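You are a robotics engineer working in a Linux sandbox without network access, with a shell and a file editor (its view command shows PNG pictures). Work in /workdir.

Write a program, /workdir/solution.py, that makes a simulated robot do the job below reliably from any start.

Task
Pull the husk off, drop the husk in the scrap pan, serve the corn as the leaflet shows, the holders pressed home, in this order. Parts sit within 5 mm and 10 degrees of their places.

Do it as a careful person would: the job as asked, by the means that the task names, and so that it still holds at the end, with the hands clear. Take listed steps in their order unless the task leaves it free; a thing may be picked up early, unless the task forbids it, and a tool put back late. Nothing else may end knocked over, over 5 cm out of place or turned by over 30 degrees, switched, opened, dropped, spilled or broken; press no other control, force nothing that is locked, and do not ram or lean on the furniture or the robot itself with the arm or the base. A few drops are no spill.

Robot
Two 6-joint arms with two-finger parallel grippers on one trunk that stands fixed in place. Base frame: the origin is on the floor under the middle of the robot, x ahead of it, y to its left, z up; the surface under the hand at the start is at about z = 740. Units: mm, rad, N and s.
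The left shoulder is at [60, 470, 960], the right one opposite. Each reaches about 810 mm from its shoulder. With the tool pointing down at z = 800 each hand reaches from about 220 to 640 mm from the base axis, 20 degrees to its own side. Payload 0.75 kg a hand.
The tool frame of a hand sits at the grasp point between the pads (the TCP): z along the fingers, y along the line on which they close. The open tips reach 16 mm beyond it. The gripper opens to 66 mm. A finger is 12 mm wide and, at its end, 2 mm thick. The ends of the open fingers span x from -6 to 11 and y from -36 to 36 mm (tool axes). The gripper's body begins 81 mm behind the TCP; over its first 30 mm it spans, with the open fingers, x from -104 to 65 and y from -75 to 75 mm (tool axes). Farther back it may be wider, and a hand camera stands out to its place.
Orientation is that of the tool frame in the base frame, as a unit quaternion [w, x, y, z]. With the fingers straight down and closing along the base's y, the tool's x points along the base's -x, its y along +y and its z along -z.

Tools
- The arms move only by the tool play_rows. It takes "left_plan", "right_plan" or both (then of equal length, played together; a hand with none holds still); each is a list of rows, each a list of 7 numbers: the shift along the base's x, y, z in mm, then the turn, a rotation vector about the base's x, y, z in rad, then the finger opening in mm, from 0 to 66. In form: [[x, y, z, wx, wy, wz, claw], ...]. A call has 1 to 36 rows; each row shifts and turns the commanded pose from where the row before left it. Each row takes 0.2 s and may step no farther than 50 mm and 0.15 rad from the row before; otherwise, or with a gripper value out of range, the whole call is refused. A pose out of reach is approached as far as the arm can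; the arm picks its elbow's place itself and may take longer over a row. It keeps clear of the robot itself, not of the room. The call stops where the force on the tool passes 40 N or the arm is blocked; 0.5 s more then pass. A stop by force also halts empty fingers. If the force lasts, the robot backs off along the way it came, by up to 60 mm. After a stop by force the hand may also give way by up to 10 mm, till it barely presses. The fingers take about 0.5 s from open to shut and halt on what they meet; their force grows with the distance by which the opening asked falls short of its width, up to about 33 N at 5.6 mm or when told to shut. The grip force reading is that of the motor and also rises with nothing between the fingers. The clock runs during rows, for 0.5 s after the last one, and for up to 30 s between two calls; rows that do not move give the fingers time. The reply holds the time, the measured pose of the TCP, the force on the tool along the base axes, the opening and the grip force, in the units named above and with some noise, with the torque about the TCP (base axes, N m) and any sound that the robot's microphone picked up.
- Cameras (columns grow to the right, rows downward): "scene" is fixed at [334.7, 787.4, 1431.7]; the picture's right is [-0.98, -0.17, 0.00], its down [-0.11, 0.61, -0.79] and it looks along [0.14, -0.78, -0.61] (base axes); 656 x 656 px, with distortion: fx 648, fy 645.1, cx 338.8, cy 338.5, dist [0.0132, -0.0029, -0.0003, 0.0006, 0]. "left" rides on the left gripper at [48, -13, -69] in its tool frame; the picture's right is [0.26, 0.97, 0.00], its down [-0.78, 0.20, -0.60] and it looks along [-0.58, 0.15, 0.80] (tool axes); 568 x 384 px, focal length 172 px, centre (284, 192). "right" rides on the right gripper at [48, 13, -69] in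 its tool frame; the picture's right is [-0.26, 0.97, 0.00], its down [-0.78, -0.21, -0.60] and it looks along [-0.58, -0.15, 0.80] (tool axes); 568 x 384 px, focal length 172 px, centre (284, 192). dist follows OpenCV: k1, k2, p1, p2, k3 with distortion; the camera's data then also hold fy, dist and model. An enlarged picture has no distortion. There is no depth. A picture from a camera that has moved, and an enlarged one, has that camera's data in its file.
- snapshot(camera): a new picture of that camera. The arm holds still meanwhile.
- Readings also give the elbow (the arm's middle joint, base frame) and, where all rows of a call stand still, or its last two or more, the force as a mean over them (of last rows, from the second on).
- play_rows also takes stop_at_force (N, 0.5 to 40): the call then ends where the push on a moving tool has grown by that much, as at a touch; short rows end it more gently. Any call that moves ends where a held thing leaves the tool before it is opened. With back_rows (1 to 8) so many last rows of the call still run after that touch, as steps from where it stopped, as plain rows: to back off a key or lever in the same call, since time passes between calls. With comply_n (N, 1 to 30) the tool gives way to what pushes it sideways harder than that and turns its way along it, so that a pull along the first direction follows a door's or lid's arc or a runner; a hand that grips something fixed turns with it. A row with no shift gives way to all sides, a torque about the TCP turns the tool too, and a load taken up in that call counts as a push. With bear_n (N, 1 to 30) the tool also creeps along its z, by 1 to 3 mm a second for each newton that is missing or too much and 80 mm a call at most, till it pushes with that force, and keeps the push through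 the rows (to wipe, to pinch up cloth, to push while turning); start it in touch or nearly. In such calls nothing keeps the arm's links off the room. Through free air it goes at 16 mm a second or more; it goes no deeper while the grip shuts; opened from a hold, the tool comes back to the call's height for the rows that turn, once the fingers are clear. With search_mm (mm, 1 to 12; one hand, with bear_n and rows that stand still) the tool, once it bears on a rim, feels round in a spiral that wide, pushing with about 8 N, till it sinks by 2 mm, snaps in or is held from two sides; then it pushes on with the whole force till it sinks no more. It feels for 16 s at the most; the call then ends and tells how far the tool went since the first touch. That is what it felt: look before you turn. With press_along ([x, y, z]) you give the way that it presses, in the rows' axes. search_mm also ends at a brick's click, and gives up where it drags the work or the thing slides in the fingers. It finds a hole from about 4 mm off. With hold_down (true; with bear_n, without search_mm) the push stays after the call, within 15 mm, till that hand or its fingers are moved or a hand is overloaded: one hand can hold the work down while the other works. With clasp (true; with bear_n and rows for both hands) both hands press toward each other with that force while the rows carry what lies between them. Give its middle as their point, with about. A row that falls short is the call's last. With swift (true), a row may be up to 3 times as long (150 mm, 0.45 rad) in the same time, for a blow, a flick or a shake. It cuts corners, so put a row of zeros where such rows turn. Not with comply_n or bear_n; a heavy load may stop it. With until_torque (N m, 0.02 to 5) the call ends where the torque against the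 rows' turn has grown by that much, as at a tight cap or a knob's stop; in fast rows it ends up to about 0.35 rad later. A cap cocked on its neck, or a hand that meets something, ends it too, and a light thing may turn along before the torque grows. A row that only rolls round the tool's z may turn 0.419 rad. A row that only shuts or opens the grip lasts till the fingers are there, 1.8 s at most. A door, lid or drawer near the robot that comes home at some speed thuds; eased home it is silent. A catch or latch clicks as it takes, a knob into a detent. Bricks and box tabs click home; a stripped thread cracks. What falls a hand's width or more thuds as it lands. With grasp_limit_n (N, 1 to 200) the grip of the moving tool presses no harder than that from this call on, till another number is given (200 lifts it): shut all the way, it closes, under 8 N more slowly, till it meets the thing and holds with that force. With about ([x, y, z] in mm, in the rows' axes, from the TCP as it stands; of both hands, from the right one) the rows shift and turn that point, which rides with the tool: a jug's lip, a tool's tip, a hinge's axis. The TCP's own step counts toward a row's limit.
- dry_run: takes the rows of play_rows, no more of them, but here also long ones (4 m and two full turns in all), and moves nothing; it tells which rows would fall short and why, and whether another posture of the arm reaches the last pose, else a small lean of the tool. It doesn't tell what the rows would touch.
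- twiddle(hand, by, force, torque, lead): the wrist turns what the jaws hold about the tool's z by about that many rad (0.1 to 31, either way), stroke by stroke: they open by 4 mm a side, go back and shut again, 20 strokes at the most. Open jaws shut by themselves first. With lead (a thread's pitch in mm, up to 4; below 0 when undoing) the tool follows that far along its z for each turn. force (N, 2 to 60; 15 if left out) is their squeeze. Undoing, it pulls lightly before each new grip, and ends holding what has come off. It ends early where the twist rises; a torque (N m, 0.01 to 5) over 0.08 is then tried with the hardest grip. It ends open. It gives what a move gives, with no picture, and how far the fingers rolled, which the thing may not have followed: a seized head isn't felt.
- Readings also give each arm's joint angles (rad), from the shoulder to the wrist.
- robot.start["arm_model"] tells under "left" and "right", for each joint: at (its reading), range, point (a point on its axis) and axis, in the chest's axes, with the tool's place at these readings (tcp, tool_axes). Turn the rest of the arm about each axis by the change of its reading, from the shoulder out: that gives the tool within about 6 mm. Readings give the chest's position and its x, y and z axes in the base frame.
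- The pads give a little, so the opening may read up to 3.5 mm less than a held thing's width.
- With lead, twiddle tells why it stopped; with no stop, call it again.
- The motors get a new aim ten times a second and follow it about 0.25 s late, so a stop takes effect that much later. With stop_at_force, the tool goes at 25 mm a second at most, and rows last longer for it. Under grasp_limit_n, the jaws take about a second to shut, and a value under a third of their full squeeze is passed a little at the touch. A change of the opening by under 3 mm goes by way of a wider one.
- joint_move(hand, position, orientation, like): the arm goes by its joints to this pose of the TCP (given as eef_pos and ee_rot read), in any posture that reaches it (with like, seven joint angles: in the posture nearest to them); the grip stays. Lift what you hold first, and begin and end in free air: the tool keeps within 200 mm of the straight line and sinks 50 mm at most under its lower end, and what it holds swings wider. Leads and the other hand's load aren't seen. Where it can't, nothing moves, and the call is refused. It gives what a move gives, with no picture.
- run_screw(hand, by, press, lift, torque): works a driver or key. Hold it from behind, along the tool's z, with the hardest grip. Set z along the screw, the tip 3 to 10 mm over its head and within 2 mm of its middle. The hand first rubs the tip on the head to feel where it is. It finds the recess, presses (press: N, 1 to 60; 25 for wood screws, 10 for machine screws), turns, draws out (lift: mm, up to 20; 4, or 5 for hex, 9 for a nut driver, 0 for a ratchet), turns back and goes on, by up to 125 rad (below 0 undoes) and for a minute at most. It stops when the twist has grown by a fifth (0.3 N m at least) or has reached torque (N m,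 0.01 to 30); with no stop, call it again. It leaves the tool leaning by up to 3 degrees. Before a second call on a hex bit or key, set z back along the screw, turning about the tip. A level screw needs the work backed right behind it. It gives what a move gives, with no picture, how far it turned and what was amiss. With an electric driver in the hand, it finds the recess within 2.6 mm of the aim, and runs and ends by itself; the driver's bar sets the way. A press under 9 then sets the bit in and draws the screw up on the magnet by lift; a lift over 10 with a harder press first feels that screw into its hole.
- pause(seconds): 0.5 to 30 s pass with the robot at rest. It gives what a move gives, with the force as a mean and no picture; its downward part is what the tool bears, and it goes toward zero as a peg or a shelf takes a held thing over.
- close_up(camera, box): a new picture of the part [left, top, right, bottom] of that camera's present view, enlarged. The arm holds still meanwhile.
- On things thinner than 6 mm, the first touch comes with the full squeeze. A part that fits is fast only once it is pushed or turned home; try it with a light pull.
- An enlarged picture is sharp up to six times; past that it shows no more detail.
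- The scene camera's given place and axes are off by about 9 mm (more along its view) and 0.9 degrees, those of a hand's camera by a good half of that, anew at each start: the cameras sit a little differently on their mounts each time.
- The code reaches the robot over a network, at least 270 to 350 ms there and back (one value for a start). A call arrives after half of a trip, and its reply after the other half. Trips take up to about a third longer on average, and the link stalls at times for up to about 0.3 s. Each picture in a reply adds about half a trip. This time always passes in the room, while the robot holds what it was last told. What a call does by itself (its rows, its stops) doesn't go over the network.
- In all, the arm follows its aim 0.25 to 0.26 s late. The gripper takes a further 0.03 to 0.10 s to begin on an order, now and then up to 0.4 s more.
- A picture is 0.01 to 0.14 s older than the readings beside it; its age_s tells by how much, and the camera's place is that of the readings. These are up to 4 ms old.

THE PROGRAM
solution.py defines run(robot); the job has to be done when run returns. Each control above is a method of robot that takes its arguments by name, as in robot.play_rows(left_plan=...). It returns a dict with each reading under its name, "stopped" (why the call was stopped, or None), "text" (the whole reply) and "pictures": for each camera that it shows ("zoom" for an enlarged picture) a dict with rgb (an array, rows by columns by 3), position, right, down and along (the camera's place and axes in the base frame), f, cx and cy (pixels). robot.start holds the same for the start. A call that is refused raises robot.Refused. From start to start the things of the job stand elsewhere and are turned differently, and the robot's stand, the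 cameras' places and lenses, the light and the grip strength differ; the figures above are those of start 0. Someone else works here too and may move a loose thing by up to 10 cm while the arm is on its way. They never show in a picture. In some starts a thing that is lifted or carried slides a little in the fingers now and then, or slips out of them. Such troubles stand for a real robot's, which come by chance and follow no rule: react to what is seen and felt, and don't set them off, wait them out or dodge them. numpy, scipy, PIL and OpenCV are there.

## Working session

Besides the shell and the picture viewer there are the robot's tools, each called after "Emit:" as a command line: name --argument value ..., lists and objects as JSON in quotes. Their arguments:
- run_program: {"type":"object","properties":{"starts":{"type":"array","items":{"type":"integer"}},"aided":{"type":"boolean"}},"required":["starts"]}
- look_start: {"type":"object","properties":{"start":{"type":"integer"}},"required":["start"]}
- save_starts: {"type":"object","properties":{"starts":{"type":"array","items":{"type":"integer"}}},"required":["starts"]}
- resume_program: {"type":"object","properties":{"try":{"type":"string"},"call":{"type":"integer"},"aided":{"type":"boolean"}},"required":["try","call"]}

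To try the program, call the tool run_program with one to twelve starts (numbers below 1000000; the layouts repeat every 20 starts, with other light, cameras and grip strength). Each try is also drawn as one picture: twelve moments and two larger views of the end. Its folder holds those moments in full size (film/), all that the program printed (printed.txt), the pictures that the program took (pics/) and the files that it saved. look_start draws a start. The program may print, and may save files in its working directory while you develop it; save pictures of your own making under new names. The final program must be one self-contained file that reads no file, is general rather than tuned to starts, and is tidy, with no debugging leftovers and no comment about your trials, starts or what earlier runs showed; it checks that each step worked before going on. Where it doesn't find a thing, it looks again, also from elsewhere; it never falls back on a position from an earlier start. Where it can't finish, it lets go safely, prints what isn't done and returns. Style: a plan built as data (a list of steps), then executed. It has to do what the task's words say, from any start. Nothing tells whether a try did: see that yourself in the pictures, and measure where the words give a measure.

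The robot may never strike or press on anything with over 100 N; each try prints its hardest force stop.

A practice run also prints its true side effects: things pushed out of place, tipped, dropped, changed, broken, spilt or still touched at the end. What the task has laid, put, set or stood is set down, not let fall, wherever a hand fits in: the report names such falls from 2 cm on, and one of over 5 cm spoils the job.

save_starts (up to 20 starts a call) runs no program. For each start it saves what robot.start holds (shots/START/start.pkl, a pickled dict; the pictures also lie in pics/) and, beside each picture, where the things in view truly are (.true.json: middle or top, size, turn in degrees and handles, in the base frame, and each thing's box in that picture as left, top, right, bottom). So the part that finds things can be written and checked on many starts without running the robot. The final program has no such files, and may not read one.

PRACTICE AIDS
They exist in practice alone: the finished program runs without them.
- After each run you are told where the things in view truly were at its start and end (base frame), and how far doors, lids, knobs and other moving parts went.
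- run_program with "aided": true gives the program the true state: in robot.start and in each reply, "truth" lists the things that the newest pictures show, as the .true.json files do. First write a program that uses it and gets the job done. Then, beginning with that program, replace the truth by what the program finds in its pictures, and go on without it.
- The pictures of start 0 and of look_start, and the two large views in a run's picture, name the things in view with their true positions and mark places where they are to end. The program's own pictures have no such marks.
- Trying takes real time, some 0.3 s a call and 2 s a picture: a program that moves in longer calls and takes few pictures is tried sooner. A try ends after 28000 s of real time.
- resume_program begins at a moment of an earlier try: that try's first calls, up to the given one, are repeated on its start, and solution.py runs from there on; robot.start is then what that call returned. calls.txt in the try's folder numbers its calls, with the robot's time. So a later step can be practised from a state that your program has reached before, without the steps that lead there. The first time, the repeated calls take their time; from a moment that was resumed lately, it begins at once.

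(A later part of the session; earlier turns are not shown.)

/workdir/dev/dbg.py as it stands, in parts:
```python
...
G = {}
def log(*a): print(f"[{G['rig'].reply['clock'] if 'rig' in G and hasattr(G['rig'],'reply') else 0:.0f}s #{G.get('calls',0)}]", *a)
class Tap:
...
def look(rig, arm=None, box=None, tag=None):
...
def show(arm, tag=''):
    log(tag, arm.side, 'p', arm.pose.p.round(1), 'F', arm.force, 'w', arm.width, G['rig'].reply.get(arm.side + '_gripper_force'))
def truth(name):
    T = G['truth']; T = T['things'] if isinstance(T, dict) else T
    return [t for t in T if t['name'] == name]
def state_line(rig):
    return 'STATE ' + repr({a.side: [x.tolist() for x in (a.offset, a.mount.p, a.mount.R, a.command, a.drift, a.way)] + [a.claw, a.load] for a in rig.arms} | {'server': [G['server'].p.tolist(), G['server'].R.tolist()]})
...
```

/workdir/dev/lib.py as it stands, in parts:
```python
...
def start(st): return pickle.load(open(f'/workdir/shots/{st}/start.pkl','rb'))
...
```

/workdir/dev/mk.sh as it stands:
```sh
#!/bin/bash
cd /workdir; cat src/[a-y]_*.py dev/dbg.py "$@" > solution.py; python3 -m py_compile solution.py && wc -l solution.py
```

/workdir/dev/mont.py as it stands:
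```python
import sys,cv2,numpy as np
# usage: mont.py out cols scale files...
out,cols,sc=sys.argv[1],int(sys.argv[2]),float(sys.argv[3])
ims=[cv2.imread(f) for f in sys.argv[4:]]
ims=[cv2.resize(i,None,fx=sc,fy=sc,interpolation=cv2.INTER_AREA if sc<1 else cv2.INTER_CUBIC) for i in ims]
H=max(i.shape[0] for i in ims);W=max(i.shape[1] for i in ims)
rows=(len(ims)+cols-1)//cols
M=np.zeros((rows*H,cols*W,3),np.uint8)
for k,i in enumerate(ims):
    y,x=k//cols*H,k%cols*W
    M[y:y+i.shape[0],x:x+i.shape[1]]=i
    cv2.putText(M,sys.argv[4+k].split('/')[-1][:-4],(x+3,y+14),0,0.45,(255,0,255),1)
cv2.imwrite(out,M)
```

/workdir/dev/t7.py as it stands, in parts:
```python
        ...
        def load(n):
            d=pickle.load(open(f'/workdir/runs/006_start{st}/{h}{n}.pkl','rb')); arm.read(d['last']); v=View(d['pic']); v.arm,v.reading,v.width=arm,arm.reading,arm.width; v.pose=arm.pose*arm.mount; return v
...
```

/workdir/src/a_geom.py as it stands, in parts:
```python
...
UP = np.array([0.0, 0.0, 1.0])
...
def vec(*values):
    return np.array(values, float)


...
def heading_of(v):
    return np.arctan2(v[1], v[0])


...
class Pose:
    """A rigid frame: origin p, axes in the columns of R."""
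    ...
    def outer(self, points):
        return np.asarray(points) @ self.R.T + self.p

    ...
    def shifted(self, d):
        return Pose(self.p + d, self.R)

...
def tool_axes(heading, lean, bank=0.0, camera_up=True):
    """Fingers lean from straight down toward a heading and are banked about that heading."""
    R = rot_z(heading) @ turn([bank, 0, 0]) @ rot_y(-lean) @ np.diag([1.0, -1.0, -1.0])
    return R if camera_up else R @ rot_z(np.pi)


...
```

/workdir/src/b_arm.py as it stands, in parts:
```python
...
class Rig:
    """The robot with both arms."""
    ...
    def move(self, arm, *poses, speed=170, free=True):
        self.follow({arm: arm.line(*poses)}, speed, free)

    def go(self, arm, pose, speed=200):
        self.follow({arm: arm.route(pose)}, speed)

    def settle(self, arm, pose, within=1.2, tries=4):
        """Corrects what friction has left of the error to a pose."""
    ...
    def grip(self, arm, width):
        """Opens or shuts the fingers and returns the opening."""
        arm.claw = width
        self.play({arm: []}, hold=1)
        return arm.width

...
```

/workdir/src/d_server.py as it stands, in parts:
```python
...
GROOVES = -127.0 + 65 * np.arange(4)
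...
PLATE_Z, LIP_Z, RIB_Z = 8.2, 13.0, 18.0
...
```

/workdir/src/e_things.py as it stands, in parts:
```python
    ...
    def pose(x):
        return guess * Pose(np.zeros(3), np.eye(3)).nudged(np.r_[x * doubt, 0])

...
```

```bash
cd /workdir; cat dev/x3.py; echo ------; cat dev/x4.py; echo -----; cat dev/x2.py; ls runs/010_start15 runs/009_start1; cat shots/0/pics/000_scene.true.json | head -c 3500
```

```text
def axis_of(t):
    d = level(t['yaw'] * DEG); return d if d[1] > 0 else -d
def run(robot):
    rig = begin(robot); L, Rr = rig.arms; server = G['server']; T0 = robot.start['truth']
    ts = [t for t in T0 if t['name'] == 'corn server'][0]; M = server * planar(*ts['centre'][:2], (ts['yaw'] + 90) * DEG).inverse()
    yaw = heading_of(server.R[:, 0])
    cob = sorted([t for t in T0 if t['name'] == 'trimmed cob'], key=lambda t: t['centre'][0])[1]; d = axis_of(cob)
    g = Pose(M.outer(cob['centre']) + 7 * UP, tool_axes(heading_of(-d), 25 * DEG))
    rig.go(L, g.shifted(110 * UP)); rig.look(L, tag='cobhigh'); rig.move(L, g.shifted(45 * UP)); rig.look(L, tag='cobnear'); rig.move(L, g, speed=60); rig.settle(L, g); rig.grip(L, 0); show(L, 'shut'); L.load = .2
    p = Pose(server.outer([GROOVES[0], 0, 37]), tool_axes(yaw - 90 * DEG, 25 * DEG))
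    rig.move(L, g.shifted(50 * UP), p.shifted(50 * UP), p.shifted(15 * UP)); rig.settle(L, p.shifted(15 * UP)); rig.look(L, tag='cobheld'); log(truth('trimmed cob')[0])
    rig.move(L, p.shifted(-1 * UP), speed=30, free=False); show(L, 'down'); L.load = 0; rig.grip(L, 56); rig.move(L, p.shifted(80 * UP)); rig.look(L, tag='cobplaced')
    log([M.inverse().outer(p.p)], [t['centre'] for t in truth('trimmed cob')], truth('corn server')[0]['centre'])
    rig.go(L, Pose(vec(380, 200, 900), tool_axes(-90 * DEG, 60 * DEG, 0, False)))
    rig.go(Rr, viewpoint(Rr, vec(420, -280, 770), 180, 0, 0, 260)); rig.look(Rr, tag='holders')
    hs = sorted([t for t in T0 if t['name'] == 'corn holder'], key=lambda t: -t['centre'][1]); byaw = (hs[0]['yaw'] + 90) * DEG
    hs = sorted(hs, key=lambda t: np.dot(t['centre'], level(byaw)) - .2 * np.dot(t['centre'], level(byaw + np.pi / 2)))
    def pick(t, z):
        c = M.outer(t['centre']); R = tool_axes(-10 * DEG, 70 * DEG, 0, False)
        g = Pose(vec(c[0], c[1], z) - R @ vec(2.7, 0, 6), R); pre = g.shifted(-35 * level(-10 * DEG) + 8 * UP)
        Rr.claw = 34; rig.go(Rr, pre); rig.settle(Rr, pre); rig.look(Rr, tag='hpre'); rig.move(Rr, g, speed=50); rig.settle(Rr, g); rig.look(Rr, tag='hat'); rig.grip(Rr, 0); show(Rr, 'shut')
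        rig.move(Rr, g.shifted(10 * UP), speed=30, free=False); show(Rr, 'up10'); rig.move(Rr, g.shifted(70 * UP), speed=80); show(Rr, 'up'); rig.look(Rr, tag='hheld'); rig.look(Rr, (194, 100, 374, 222), tag='hheldz')
    pick(hs[0], 808)
    X = vec(380, 0, 900); R = tool_axes(90 * DEG, 70 * DEG, 0, False); gr = Pose(X - R @ vec(2.7, 0, 6), R)
    rig.go(Rr, gr); rig.settle(Rr, gr); rig.look(Rr, tag='present'); log([t for t in truth('corn holder') if t['centre'][2] > 830])
    R = tool_axes(-90 * DEG, 70 * DEG, 0, False); gl = Pose(X - 18 * UP - R @ vec(2.7, 0, 6), R); L.claw = 34
    rig.go(L, gl.shifted([0, 40, 0])); rig.settle(L, gl.shifted([0, 40, 0])); rig.look(L, tag='takepre'); rig.look(L, (194, 100, 374, 222), tag='takeprez')
    rig.move(L, gl, speed=40); log(rig.reply['text'][:300]); rig.settle(L, gl); show(L, 'take'); show(Rr); rig.look(L, (194, 100, 374, 222), tag='takeatz'); rig.look(tag='hand')
    rig.grip(L, 0); show(L, 'shut'); rig.grip(Rr, 34); rig.move(Rr, gr.shifted([0, -60, 10])); show(L, 'taken'); rig.look(L, (194, 100, 374, 222), tag='takenz'); log([t for t in truth('corn holder') if t['centre'][2] > 830])
    def ready(arm, gap):
        m = INWARD[arm.side]; R = tool_axes(yaw + m * 90 * DEG, 20 * DEG)
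        return Pose(server.outer([GROOVES[0], -m * (75 + gap), 30]) - R @ vec(2.7, 0, 6), R)
    rig.go(L, ready(L, 45).shifted(30 * UP)); rig.look(L, tag='lready'); rig.look(L, (194, 40, 374, 162), tag='lreadyz')
    pick(hs[1], 797)
    rig.go(Rr, ready(Rr, 48).shifted(30 * UP)); rig.look(Rr, tag='rready'); rig.look(Rr, (194, 40, 374, 162), tag='rreadyz')
    for arm, gap in ((L, 42), (Rr, 48)):
        rig.move(arm, ready(arm, gap), speed=40); rig.settle(arm, ready(arm, gap)); rig.look(arm, tag='low'); rig.look(arm, (194, 40, 374, 162), tag='lowz'); show(arm)
    log([t for t in truth('corn holder') if t['centre'][1] > -165])
    open('state.txt', 'a').write(f"{G['calls']} " + state_line(rig) + '\n')
------
def run(robot):
    import re
    rig = begin(robot); L, Rr = rig.arms; server = G['server']; yaw = heading_of(server.R[:, 0])
    out = []
    for y in (-170, -320):
      for x in (315, 350):
        for lean in (62, 70):
          for h in (0, -20, -35, -50, -65):
            P = Pose(vec(x, y, 850), tool_axes(h * DEG, lean * DEG, 0, False)); a = forward('right', Rr.command)
            rows = [[*map(float, P.p - a.p), *map(float, rotvec(P.R @ a.R.T)), 30.]] + [[0, 0, -2., 0, 0, 0, 30.]] * 35
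            t = robot.dry_run(right_plan=rows)['text']; m = re.search(r'rows? (\d+)', t)
            z = 850 - 2 * (int(m.group(1)) - 1) if m else None
            q = inverse('right', Pose(vec(x, y, z or 780), P.R)); print((x, y, lean, h), z, arm_frames('right', q)[3].round(), q.round(2), t[:150] if len(out) < 2 or (m and 'body' not in t) else ''); out.append(1)
    L.claw = 0; g = Pose(server.outer([GROOVES[2], 70, PLATE_Z + 16]), tool_axes(yaw - 90 * DEG, 0))
    g = Pose(server.outer([GROOVES[2], 70, PLATE_Z]) - tool_axes(yaw - 90 * DEG, 15 * DEG) @ vec(-2.4, 0, 16), tool_axes(yaw - 90 * DEG, 15 * DEG))
    rig.go(L, g.shifted(10 * UP)); rig.settle(L, g.shifted(10 * UP)); rig.move(L, g.shifted(-1 * UP), speed=30, free=False); show(L, 'down')
    for mm in (10, 20, 30, 40):
        rig.move(L, g.shifted(-1 * UP + mm * server.R[:, 1]), speed=30, free=False); show(L, mm); rig.look(L, tag='drag'); log(truth('corn server'))
    rig.move(L, L.pose.shifted(100 * UP))
-----
def axis_of(t):
    d = level(t['yaw'] * DEG); return d if d[1] > 0 else -d
def run(robot):
    import os; log(os.getcwd(), os.path.exists('/workdir/dev/lib.py'))
    rig = begin(robot); L, Rr = rig.arms; server = G['server']
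    cob0 = min([t for t in robot.start['truth'] if t['name']=='trimmed cob'], key=lambda t: t['centre'][0]); d = axis_of(cob0)
    for lean, up, back, dz in ((20, True, 55, -3), (20, True, 55, 4), (38, True, 53, 0), (50, False, 53, 0), (50, False, 50, -4)):
        rig.go(L, viewpoint(L, vec(380, 270, 770), -90, 20, 0, 220)); rig.look(L, tag='board')
        cob = min(truth('trimmed cob'), key=lambda t: t['centre'][0])
        g = Pose(vec(*cob['centre']) - back * d + dz * UP, tool_axes(heading_of(d), lean * DEG, 0, up))
        pre = g.shifted(50 * UP)
        rig.go(L, pre); rig.move(L, g, speed=60); rig.settle(L, g); show(L, 'at')
        rig.note(rig.robot.play_rows(left_plan=[[0] * 6 + [0]], grasp_limit_n=200)); L.claw = 0; show(L, 'shut')
        L.load = .2
        rig.move(L, g.shifted(25 * UP), speed=50); rig.look(L, tag='lifted'); out = [truth('husk')[0]['tilt']]
        for f in (26, 21, 17, 13, 10):
            if abs(out[-1] - 90) > 4: break
            rig.note(rig.robot.play_rows(left_plan=[[0] * 6 + [0]] * 4, grasp_limit_n=f)); rig.look(L, tag='lim'); out.append(truth('husk')[0]['tilt'])
        log('RESULT', lean, up, back, dz, out, L.width, rig.reply['left_gripper_force'])
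        rig.move(L, g, speed=50, free=False); L.load = 0; rig.grip(L, 66); rig.move(L, pre)
runs/009_start1:
calls.txt
film
film.png
pics
printed.txt
solution.py
state.txt
v001_left_first_sight.pkl
v001_left_first_sight.png
v002_left_find_mount.pkl
v002_left_find_mount.png
v003_left_calibrate.pkl
v003_left_calibrate.png
v004_left_calibrate.pkl
v004_left_calibrate.png
v005_left_calibrate.pkl
v005_left_calibrate.png
v006_left_calibrate.pkl
v006_left_calibrate.png
v007_right_first_sight.pkl
v007_right_first_sight.png
v008_right_find_mount.pkl
v008_right_find_mount.png
v009_right_calibrate.pkl
v009_right_calibrate.png
v010_right_calibrate.pkl
v010_right_calibrate.png
v011_right_calibrate.pkl
v011_right_calibrate.png
v012_right_calibrate.pkl
v012_right_calibrate.png
v013_left_cobhigh.pkl
v013_left_cobhigh.png
v014_left_cobnear.pkl
v014_left_cobnear.png
v015_left_cobheld.pkl
v015_left_cobheld.png
v016_left_cobplaced.pkl
v016_left_cobplaced.png
v017_right_holders.pkl
v017_right_holders.png
v018_right_hpre.pkl
v018_right_hpre.png
v019_right_hat.pkl
v019_right_hat.png
v020_right_hheld.pkl
v020_right_hheld.png
v021_right_hheldz.pkl
v021_right_hheldz.png
v022_right_present.pkl
v022_right_present.png
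v023_left_takepre.pkl
v023_left_takepre.png
v024_left_takeprez.pkl
v024_left_takeprez.png
v025_left_takeatz.pkl
v025_left_takeatz.png
v026_scene_hand.pkl
v026_scene_hand.png
v027_left_takenz.pkl
v027_left_takenz.png
v028_left_lready.pkl
v028_left_lready.png
v029_left_lreadyz.pkl
v029_left_lreadyz.png
v030_right_hpre.pkl
v030_right_hpre.png
v031_right_hat.pkl
v031_right_hat.png
v032_right_hheld.pkl
v032_right_hheld.png
v033_right_hheldz.pkl
v033_right_hheldz.png
v034_right_rready.pkl
v034_right_rready.png
v035_right_rreadyz.pkl
v035_right_rreadyz.png
v036_left_low.pkl
v036_left_low.png
v037_left_lowz.pkl
v037_left_lowz.png
v038_right_low.pkl
v038_right_low.png
v039_right_lowz.pkl
v039_right_lowz.png

runs/010_start15:
calls.txt
film
film.png
pics
printed.txt
solution.py
state.txt
v001_left_first_sight.pkl
v001_left_first_sight.png
v002_left_find_mount.pkl
v002_left_find_mount.png
v003_left_calibrate.pkl
v003_left_calibrate.png
v004_left_calibrate.pkl
v004_left_calibrate.png
v005_left_calibrate.pkl
v005_left_calibrate.png
v006_left_calibrate.pkl
v006_left_calibrate.png
v007_right_first_sight.pkl
v007_right_first_sight.png
v008_right_find_mount.pkl
v008_right_find_mount.png
v009_right_calibrate.pkl
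v009_right_calibrate.png
v010_right_calibrate.pkl
v010_right_calibrate.png
v011_right_calibrate.pkl
v011_right_calibrate.png
v012_right_calibrate.pkl
v012_right_calibrate.png
v013_left_drag.pkl
v013_left_drag.png
v014_left_drag.pkl
v014_left_drag.png
v015_left_drag.pkl
v015_left_drag.png
v016_left_drag.pkl
v016_left_drag.png
{"time_s": 0.0, "things": [{"name": "husk", "centre": [330.0, 315.0, 778.0], "size": [53.0, 53.0, 204.0], "yaw": -91.0, "tilt": 90, "foot_top_z": [752.0, 805.0], "box": [384, 448, 440, 614]}, {"name": "scrap pan inside", "top": [529.0, -292.0, 744.0], "size": [260.0, 112.0], "yaw": 90.0}, {"name": "corn server", "centre": [456.0, -31.0, 749.0], "size": [184.0, 324.0, 18.0], "yaw": -87.0, "tilt": 0, "foot_top_z": [740.0, 758.0], "box": [243, 315, 449, 400]}, {"name": "trimmed cob", "centre": [330.0, 248.0, 778.0], "size": [44.0, 44.0, 150.0], "yaw": 91.0, "tilt": 90, "foot_top_z": [756.0, 800.0], "box": [400, 429, 436, 456]}, {"name": "trimmed cob", "centre": [407.0, 257.0, 774.0], "size": [44.0, 44.0, 150.0], "yaw": -95.0, "tilt": 90, "foot_top_z": [752.0, 796.0], "box": [327, 429, 378, 543]}, {"name": "trimmed cob", "centre": [484.0, 257.0, 774.0], "size": [44.0, 44.0, 150.0], "yaw": -95.0, "tilt": 90, "foot_top_z": [752.0, 796.0], "box": [264, 424, 321, 534]}, {"name": "trimmed cob", "centre": [561.0, 257.0, 774.0], "size": [44.0, 44.0, 150.0], "yaw": -96.0, "tilt": 90, "foot_top_z": [752.0, 796.0], "box": [203, 417, 267, 525]}, {"name": "butter crock", "centre": [373.0, -386.0, 770.0], "size": [44.0, 44.0, 36.0], "yaw": -94.0, "tilt": 0, "foot_top_z": [752.0, 788.0], "box": [403, 226, 426, 248]}, {"name": "corn holder", "centre": [364.0, -182.0, 786.0], "size": [22.0, 22.0, 60.0], "yaw": -94.0, "tilt": 0, "foot_top_z": [756.0, 816.0], "box": [406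, 272, 418, 296]}, {"name": "corn holder", "centre": [360.0, -228.0, 786.0], "size": [22.0, 22.0, 60.0], "yaw": -94.0, "tilt": 0, "foot_top_z": [756.0, 816.0], "box": [412, 259, 422, 282]}, {"name": "corn holder", "centre": [357.0, -274.0, 786.0], "size": [22.0, 22.0, 60.0], "yaw": -94.0, "tilt": 0, "foot_top_z": [756.0, 816.0], "box": [415, 247, 425, 269]}, {"name": "corn holder", "centre": [354.0, -319.0, 786.0], "size": [22.0, 22.0, 60.0], "yaw": -94.0, "tilt": 0, "foot_top_z": [756.0, 816.0], "box": [419, 235, 428, 257]}, {"name": "corn holder", "centre": [412.0, -185.0, 786.0], "size": [22.0, 22.0, 60.0], "yaw": -94.0, "tilt": 0, "foot_top_z": [756.0, 816.0], "box": [379, 269, 392, 292]}, {"name": "corn holder", "centre": [408.0, -231.0, 786.0], "size": [22.0, 22.0, 60.0], "yaw": -94.0, "tilt": 0, "foot_top_z": [756.0, 816.0], "box": [385, 256, 396, 279]}, {"name": "corn holder", "centre": [405.0, -277.0, 786.0], "size": [22.0, 22.0, 60.0], "yaw": -94.0, "tilt": 0, "foot_top_z": [756.0, 816.0], "box": [389, 243, 399, 266]}, {"name": "corn holder", "centre": [402.0, -323.0, 786.0], "size": [22.0, 22.0, 60.0], "yaw": -94.0, "tilt": 0, "foot_top_z": [756.0, 816.0], "box": [394, 232, 404, 253]}]}
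```

View /workdir/start0/pics/000_scene.png

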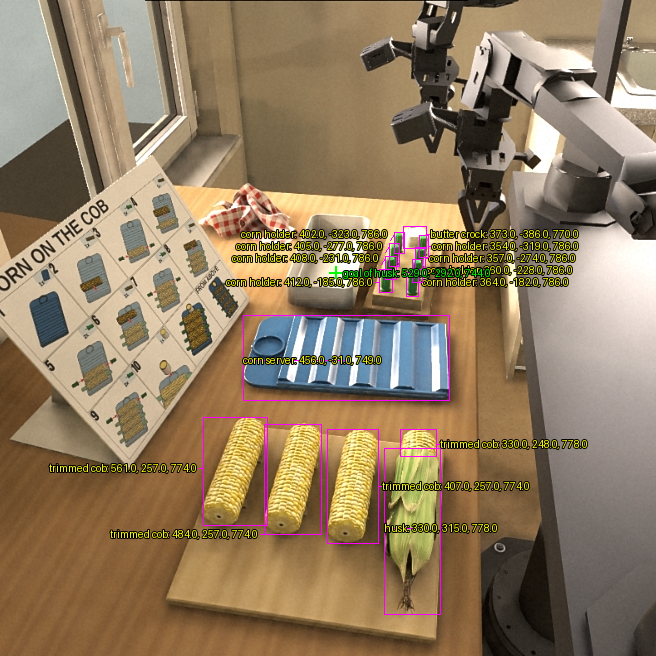

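```bash
cd /workdir; cat runs/009_start1/printed.txt | cut -c1-400 | tail -30; cut -c1-20 runs/009_start1/state.txt; tail -5 runs/009_start1/calls.txt; python3 dev/mont.py dev/m1.png 3 0.9 runs/009_start1/v034*.png runs/009_start1/v035*.png runs/009_start1/v038*.png runs/009_start1/v039*.png runs/009_start3/v038*.png runs/009_start3/v039*.png; python3 -c "
import cv2;print(cv2.imread('runs/009_start1/v035_right_rreadyz.png').shape)"
```

```text
left_wrist_torque: [-0.05, -0.05, -0.11]
left_gripper_width: 34.3
left_gripper_force: 0.1
left_joint angles: [0.728, 0.611, 0.0, 1.772, 1.815, 0.817, -2.389]
left_elbow: [225.
[163s #85] take left p [381.    3.7 889.6] F [ 0.6  0.4 -2. ] w 34.3 0.0
[163s #85]  right p [377.8  -4.4 906.6] F [ 2.2  1.4 -1.4] w 14.6 32.7
[170s #88] shut left p [379.5   2.4 890.4] F [ 1.1 -0.6 -3.5] w 20.2 32.9
[170s #89] TEXT heard: thud
[178s #90] taken left p [363.1 -17.9 916.2] F [ -1.1 -13.    5.4] w 10.1 32.3
[178s #91] []
[198s #97] TEXT right hand out of reach, approached as far as the arm can: row 1 (row 1: the arm would meet the robot's body; short by 7.0 mm and 0.017 rad)
[199s #98] TEXT right hand out of reach, approached as far as the arm can: row 1 (row 1: the arm would meet the robot's body; short by 17.0 mm and 0.052 rad)
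[200s #99] TEXT right hand out of reach, approached as far as the arm can: row 1 (row 1: the arm would meet the robot's body; short by 17.0 mm and 0.052 rad)
[201s #100] TEXT right hand out of reach, approached as far as the arm can: row 1 (row 1: the arm would meet the robot's body; short by 17.0 mm and 0.052 rad)
[207s #104] TEXT right hand out of reach, approached as far as the arm can: row 1 (row 1: the arm would meet the robot's body; short by 21.0 mm and 0.07 rad)
[208s #105] TEXT right hand out of reach, approached as far as the arm can: row 1 (row 1: the arm would meet the robot's body; short by 27.0 mm and 0.087 rad)
[209s #106] TEXT right hand out of reach, approached as far as the arm can: row 1 (row 1: the arm would meet the robot's body; short by 27.0 mm and 0.087 rad)
[212s #108] shut right p [ 302.2 -255.2  828.5] F [-0.4  0.9  1.4] w 0.0 23.7
[215s #109] up10 right p [ 340.9 -169.8 1041.4] F [-0.9 -2.4  1.3] w 0.0 23.0
[220s #110] up right p [ 345.1 -169.2 1094.9] F [ 1.9  4.9 -2.2] w 0.0 22.5
[220s #113] TEXT right hand out of reach, approached as far as the arm can: row 18 (row 18: joint 5 at its end (1 is at the shoulder); short by 12.0 mm and 0.087 rad)
[228s #118]  left p [330.7 138.4 773.8] F [-2.3  3.   2.5] w 0.0 24.1
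[228s #119] TEXT right hand out of reach, approached as far as the arm can: row 1 (row 1: joint 5 at its end (1 is at the shoulder); short by 21.0 mm and 0.087 rad)
[235s #121] TEXT right hand out of reach, approached as far as the arm can: row 5 (row 5: joint 6 at its end (1 is at the shoulder); short by 16.0 mm and 0.07 rad)
[237s #122] TEXT right hand out of reach, approached as far as the arm can: row 3 (row 3: joint 5 at its end (1 is at the shoulder); short by 5.0 mm and 0.035 rad)
[238s #123] TEXT right hand out of reach, approached as far as the arm can: row 1 (row 1: joint 5 at its end (1 is at the shoulder); short by 13.0 mm and 0.14 rad)
[240s #124] TEXT right hand out of reach, approached as far as the arm can: row 1 (row 1: joint 5 at its end (1 is at the shoulder); short by 23.0 mm and 0.14 rad)
[241s #126]  right p [ 321.1 -320.1 1010.1] F [ 1.6  1.8 -0.3] w 0.0 23.6
[241s #126] [{'name': 'corn holder', 'centre': [394.0, -38.0, 758.0], 'size': [22.0, 22.0, 60.0], 'yaw': -7.0, 'tilt': 95, 'foot_top_z': [741.0, 775.0]}]
28 STATE {'left': [[
126 STATE {'left': [
122 238.4 s play_rows
123 239.5 s play_rows
124 240.6 s play_rows
125 241.0 s snapshot
126 241.5 s close_up
(384, 568, 3)
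```

View /workdir/dev/m1.png

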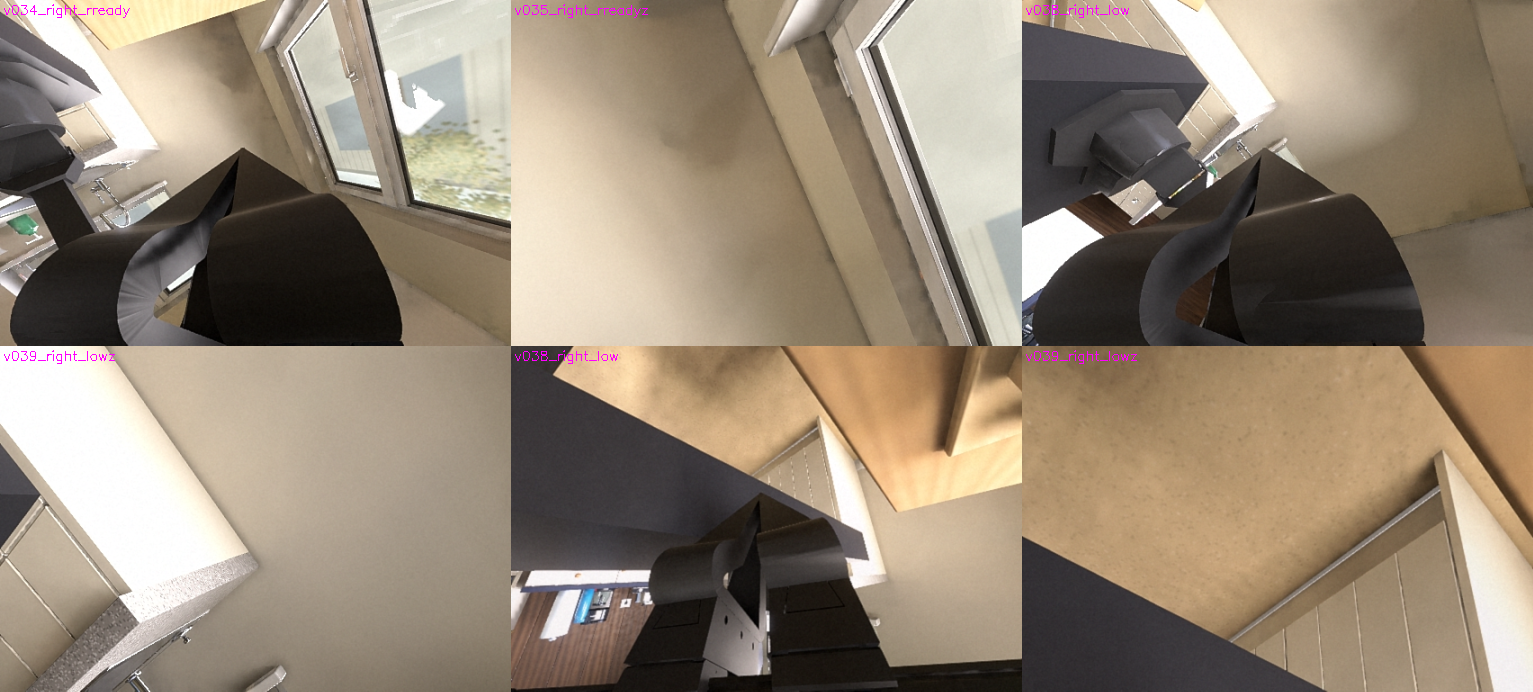

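```bash
cd /workdir; python3 dev/mont.py dev/m1.png 3 0.9 runs/009_start1/v{013,016,018,021,024,037}*.png
```

```text
(no output)
```

View /workdir/dev/m1.png

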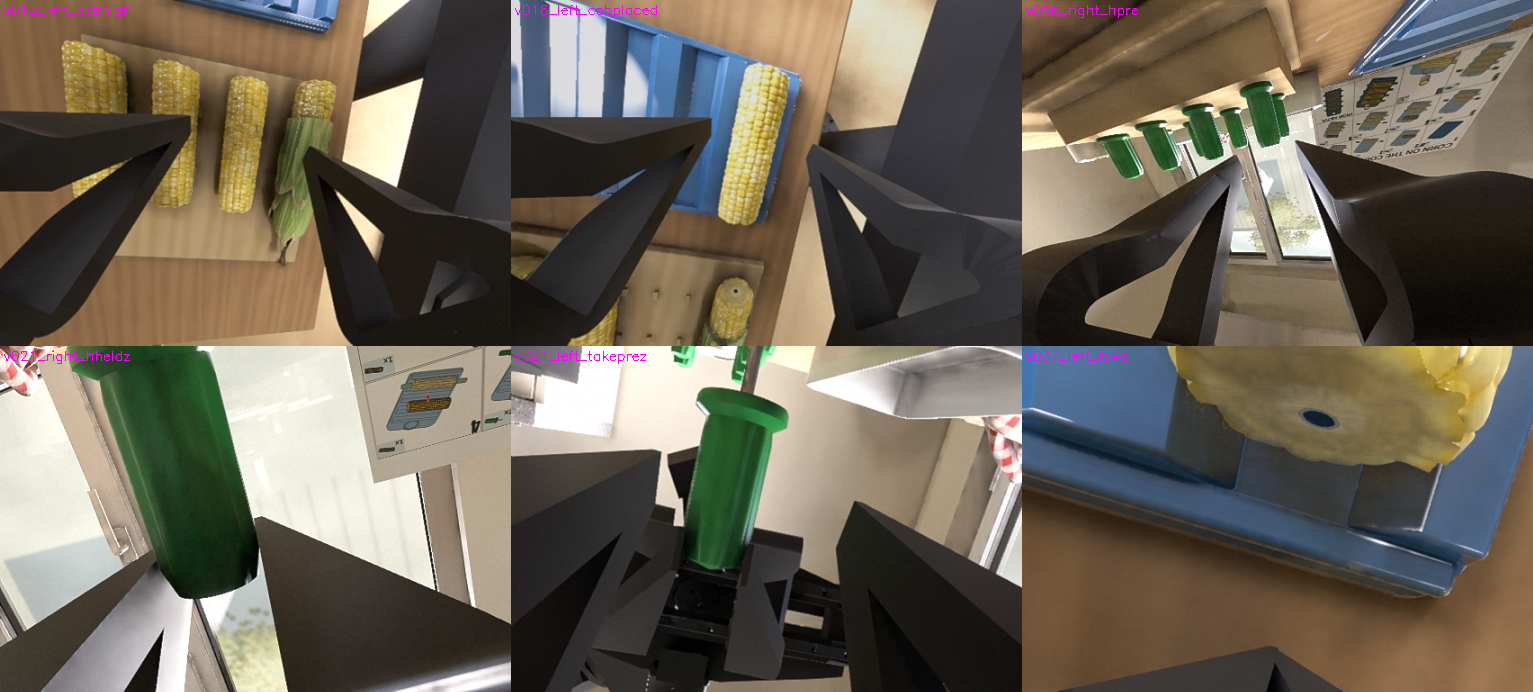

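```bash
cd /workdir; cat >> dev/dbg.py <<'EOF'
def resume(robot, path, call):
    line = [l for l in open('/workdir/runs/' + path + '/state.txt') if l.startswith(f'{call} ')][-1]; S = eval(line.split('STATE', 1)[1])
    st = dict(robot.start); old = pickle.load(open('/workdir/shots/0/start.pkl', 'rb')); st['pictures'] = old['pictures']
    for k, v in S.get('reply', {}).items(): st.setdefault(k, v)
    tap = Tap(robot); tap.start = st; rig = G['rig'] = Rig(tap); rig.reply = st; G['calls'] = call
    for a in rig.arms:
        s = S[a.side]; a.offset, mp, mR, a.command, a.drift, a.way = map(np.array, s[:6]); a.mount = Pose(mp, mR); a.claw, a.load = s[6:8]
    G['server'] = Pose(S['server'][0], np.array(S['server'][1]))
    return rig
def mark(rig): open('state.txt', 'a').write(f"{G['calls']} " + state_line(rig) + '\n')
EOF
cat > dev/x5.py <<'EOF'
def run(robot):
    rig = resume(robot, '010_start15', 28); L, Rr = rig.arms; server = G['server']; yaw = heading_of(server.R[:, 0])
    R = tool_axes(yaw + np.pi, 0); L.claw = 26
    g = Pose(server.outer([GROOVES[2], 88.4, PLATE_Z + 0.5]) - R @ vec(2.7, 0, 16), R)
    rig.go(L, g.shifted(12 * UP)); rig.settle(L, g.shifted(12 * UP)); rig.move(L, g.shifted(-2 * UP), speed=30, free=False); show(L, 'down'); rig.grip(L, 0); show(L, 'shut')
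    for mm in (10, 20, 30, 40):
        rig.move(L, g.shifted(mm * server.R[:, 1]), speed=30, free=False); show(L, mm); rig.look(L, tag='drag'); log(truth('corn server'))
    rig.grip(L, 26); rig.move(L, L.pose.shifted(100 * UP))
EOF
dev/mk.sh dev/x5.py; cut -c1-30 runs/010_start15/state.txt; sed -n 26,30p runs/010_start15/calls.txt
```

```text
893 solution.py
28 STATE {'left': [[-0.0134247
26 62.7 s play_rows
27 63.0 s snapshot
28 71.0 s play_rows
29 71.5 s dry_run
30 71.8 s dry_run
```

Emit:
resume_program --try "010_start15" --call 28 --aided true

```text
start 15: the program ran to its end; ended at 93 s after 15 calls; force stops 0; side effects: none; picture: runs/011_start15/film.png
truly, at the start (base frame, mm): husk middle [330.0, 315.0, 778.0], turned -91.0 degrees; scrap pan inside top [530.0, -290.0, 744.0], turned 90.0 degrees; corn server middle [462.0, -30.0, 749.0], turned -94.0 degrees; trimmed cob middle [330.0, 248.0, 778.0], turned 91.0 degrees; trimmed cob middle [407.0, 257.0, 774.0], turned -95.0 degrees; trimmed cob middle [484.0, 257.0, 774.0], turned -95.0 degrees; trimmed cob middle [561.0, 257.0, 774.0], turned -96.0 degrees; butter crock middle [365.0, -388.0, 770.0], turned -90.0 degrees; corn holder middle [341.0, -185.0, 786.0], turned -90.0 degrees; corn holder middle [341.0, -231.0, 786.0], turned -90.0 degrees; corn holder middle [341.0, -277.0, 786.0], turned -90.0 degrees; corn holder middle [341.0, -323.0, 786.0], turned -90.0 degrees; corn holder middle [389.0, -185.0, 786.0], turned -90.0 degrees; corn holder middle [389.0, -231.0, 786.0], turned -90.0 degrees; corn holder middle [389.0, -277.0, 786.0], turned -90.0 degrees; corn holder middle [389.0, -323.0, 786.0], turned -90.0 degrees
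truly, at the end (base frame, mm): husk middle [330.0, 315.0, 778.0], turned -91.0 degrees; scrap pan inside top [530.0, -290.0, 744.0], turned 90.0 degrees; corn server middle [455.0, -6.0, 749.0], turned -94.0 degrees; trimmed cob middle [330.0, 248.0, 778.0], turned 91.0 degrees; trimmed cob middle [407.0, 257.0, 774.0], turned -95.0 degrees; trimmed cob middle [484.0, 257.0, 774.0], turned -95.0 degrees; trimmed cob middle [561.0, 257.0, 774.0], turned -96.0 degrees; butter crock middle [365.0, -388.0, 770.0], turned -90.0 degrees; corn holder middle [341.0, -185.0, 786.0], turned -90.0 degrees; corn holder middle [341.0, -231.0, 786.0], turned -90.0 degrees; corn holder middle [341.0, -277.0, 786.0], turned -90.0 degrees; corn holder middle [341.0, -323.0, 786.0], turned -90.0 degrees; corn holder middle [389.0, -185.0, 786.0], turned -90.0 degrees; corn holder middle [389.0, -231.0, 786.0], turned -90.0 degrees; corn holder middle [389.0, -277.0, 786.0], turned -90.0 degrees; corn holder middle [389.0, -323.0, 786.0], turned -90.0 degrees
[79s #32] down left p [480.2  56.2 764.6] F [-7.5  7.7  2.4] w 25.9 0.1
[80s #33] shut left p [481.5  57.1 765.2] F [-9.  10.2  3.7] w 6.7 32.9
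[82s #34] 10 left p [478.7  60.  765.4] F [  9.6 -13.3  -4.3] w 6.7 32.3
[82s #35] [{'name': 'corn server', 'centre': [461.0, -28.0, 749.0], 'size': [184.0, 324.0, 18.0], 'yaw': -93.0, 'tilt': 0, 'foot_top_z': [740.0, 758.0]}]
[84s #36] 20 left p [475.9  66.8 765. ] F [  8.9 -13.6  -4.7] w 7.0 32.9
[84s #37] [{'name': 'corn server', 'centre': [459.0, -22.0, 749.0], 'size': [184.0, 324.0, 18.0], 'yaw': -93.0, 'tilt': 0, 'foot_top_z': [740.0, 758.0]}]
[87s #38] 30 left p [473.6  73.1 764.9] F [  6.6 -12.4  -4.8] w 7.0 33.0
[87s #39] [{'name': 'corn server', 'centre': [457.0, -15.0, 749.0], 'size': [184.0, 324.0, 18.0], 'yaw': -93.0, 'tilt': 0, 'foot_top_z': [740.0, 758.0]}]
[90s #40] 40 left p [473.7  81.8 765.8] F [  5.3 -10.6  -4.6] w 6.7 32.8
[90s #41] [{'name': 'corn server', 'centre': [455.0, -6.0, 749.0], 'size': [184.0, 324.0, 18.0], 'yaw': -94.0, 'tilt': 0, 'foot_top_z': [740.0, 758.0]}]
```

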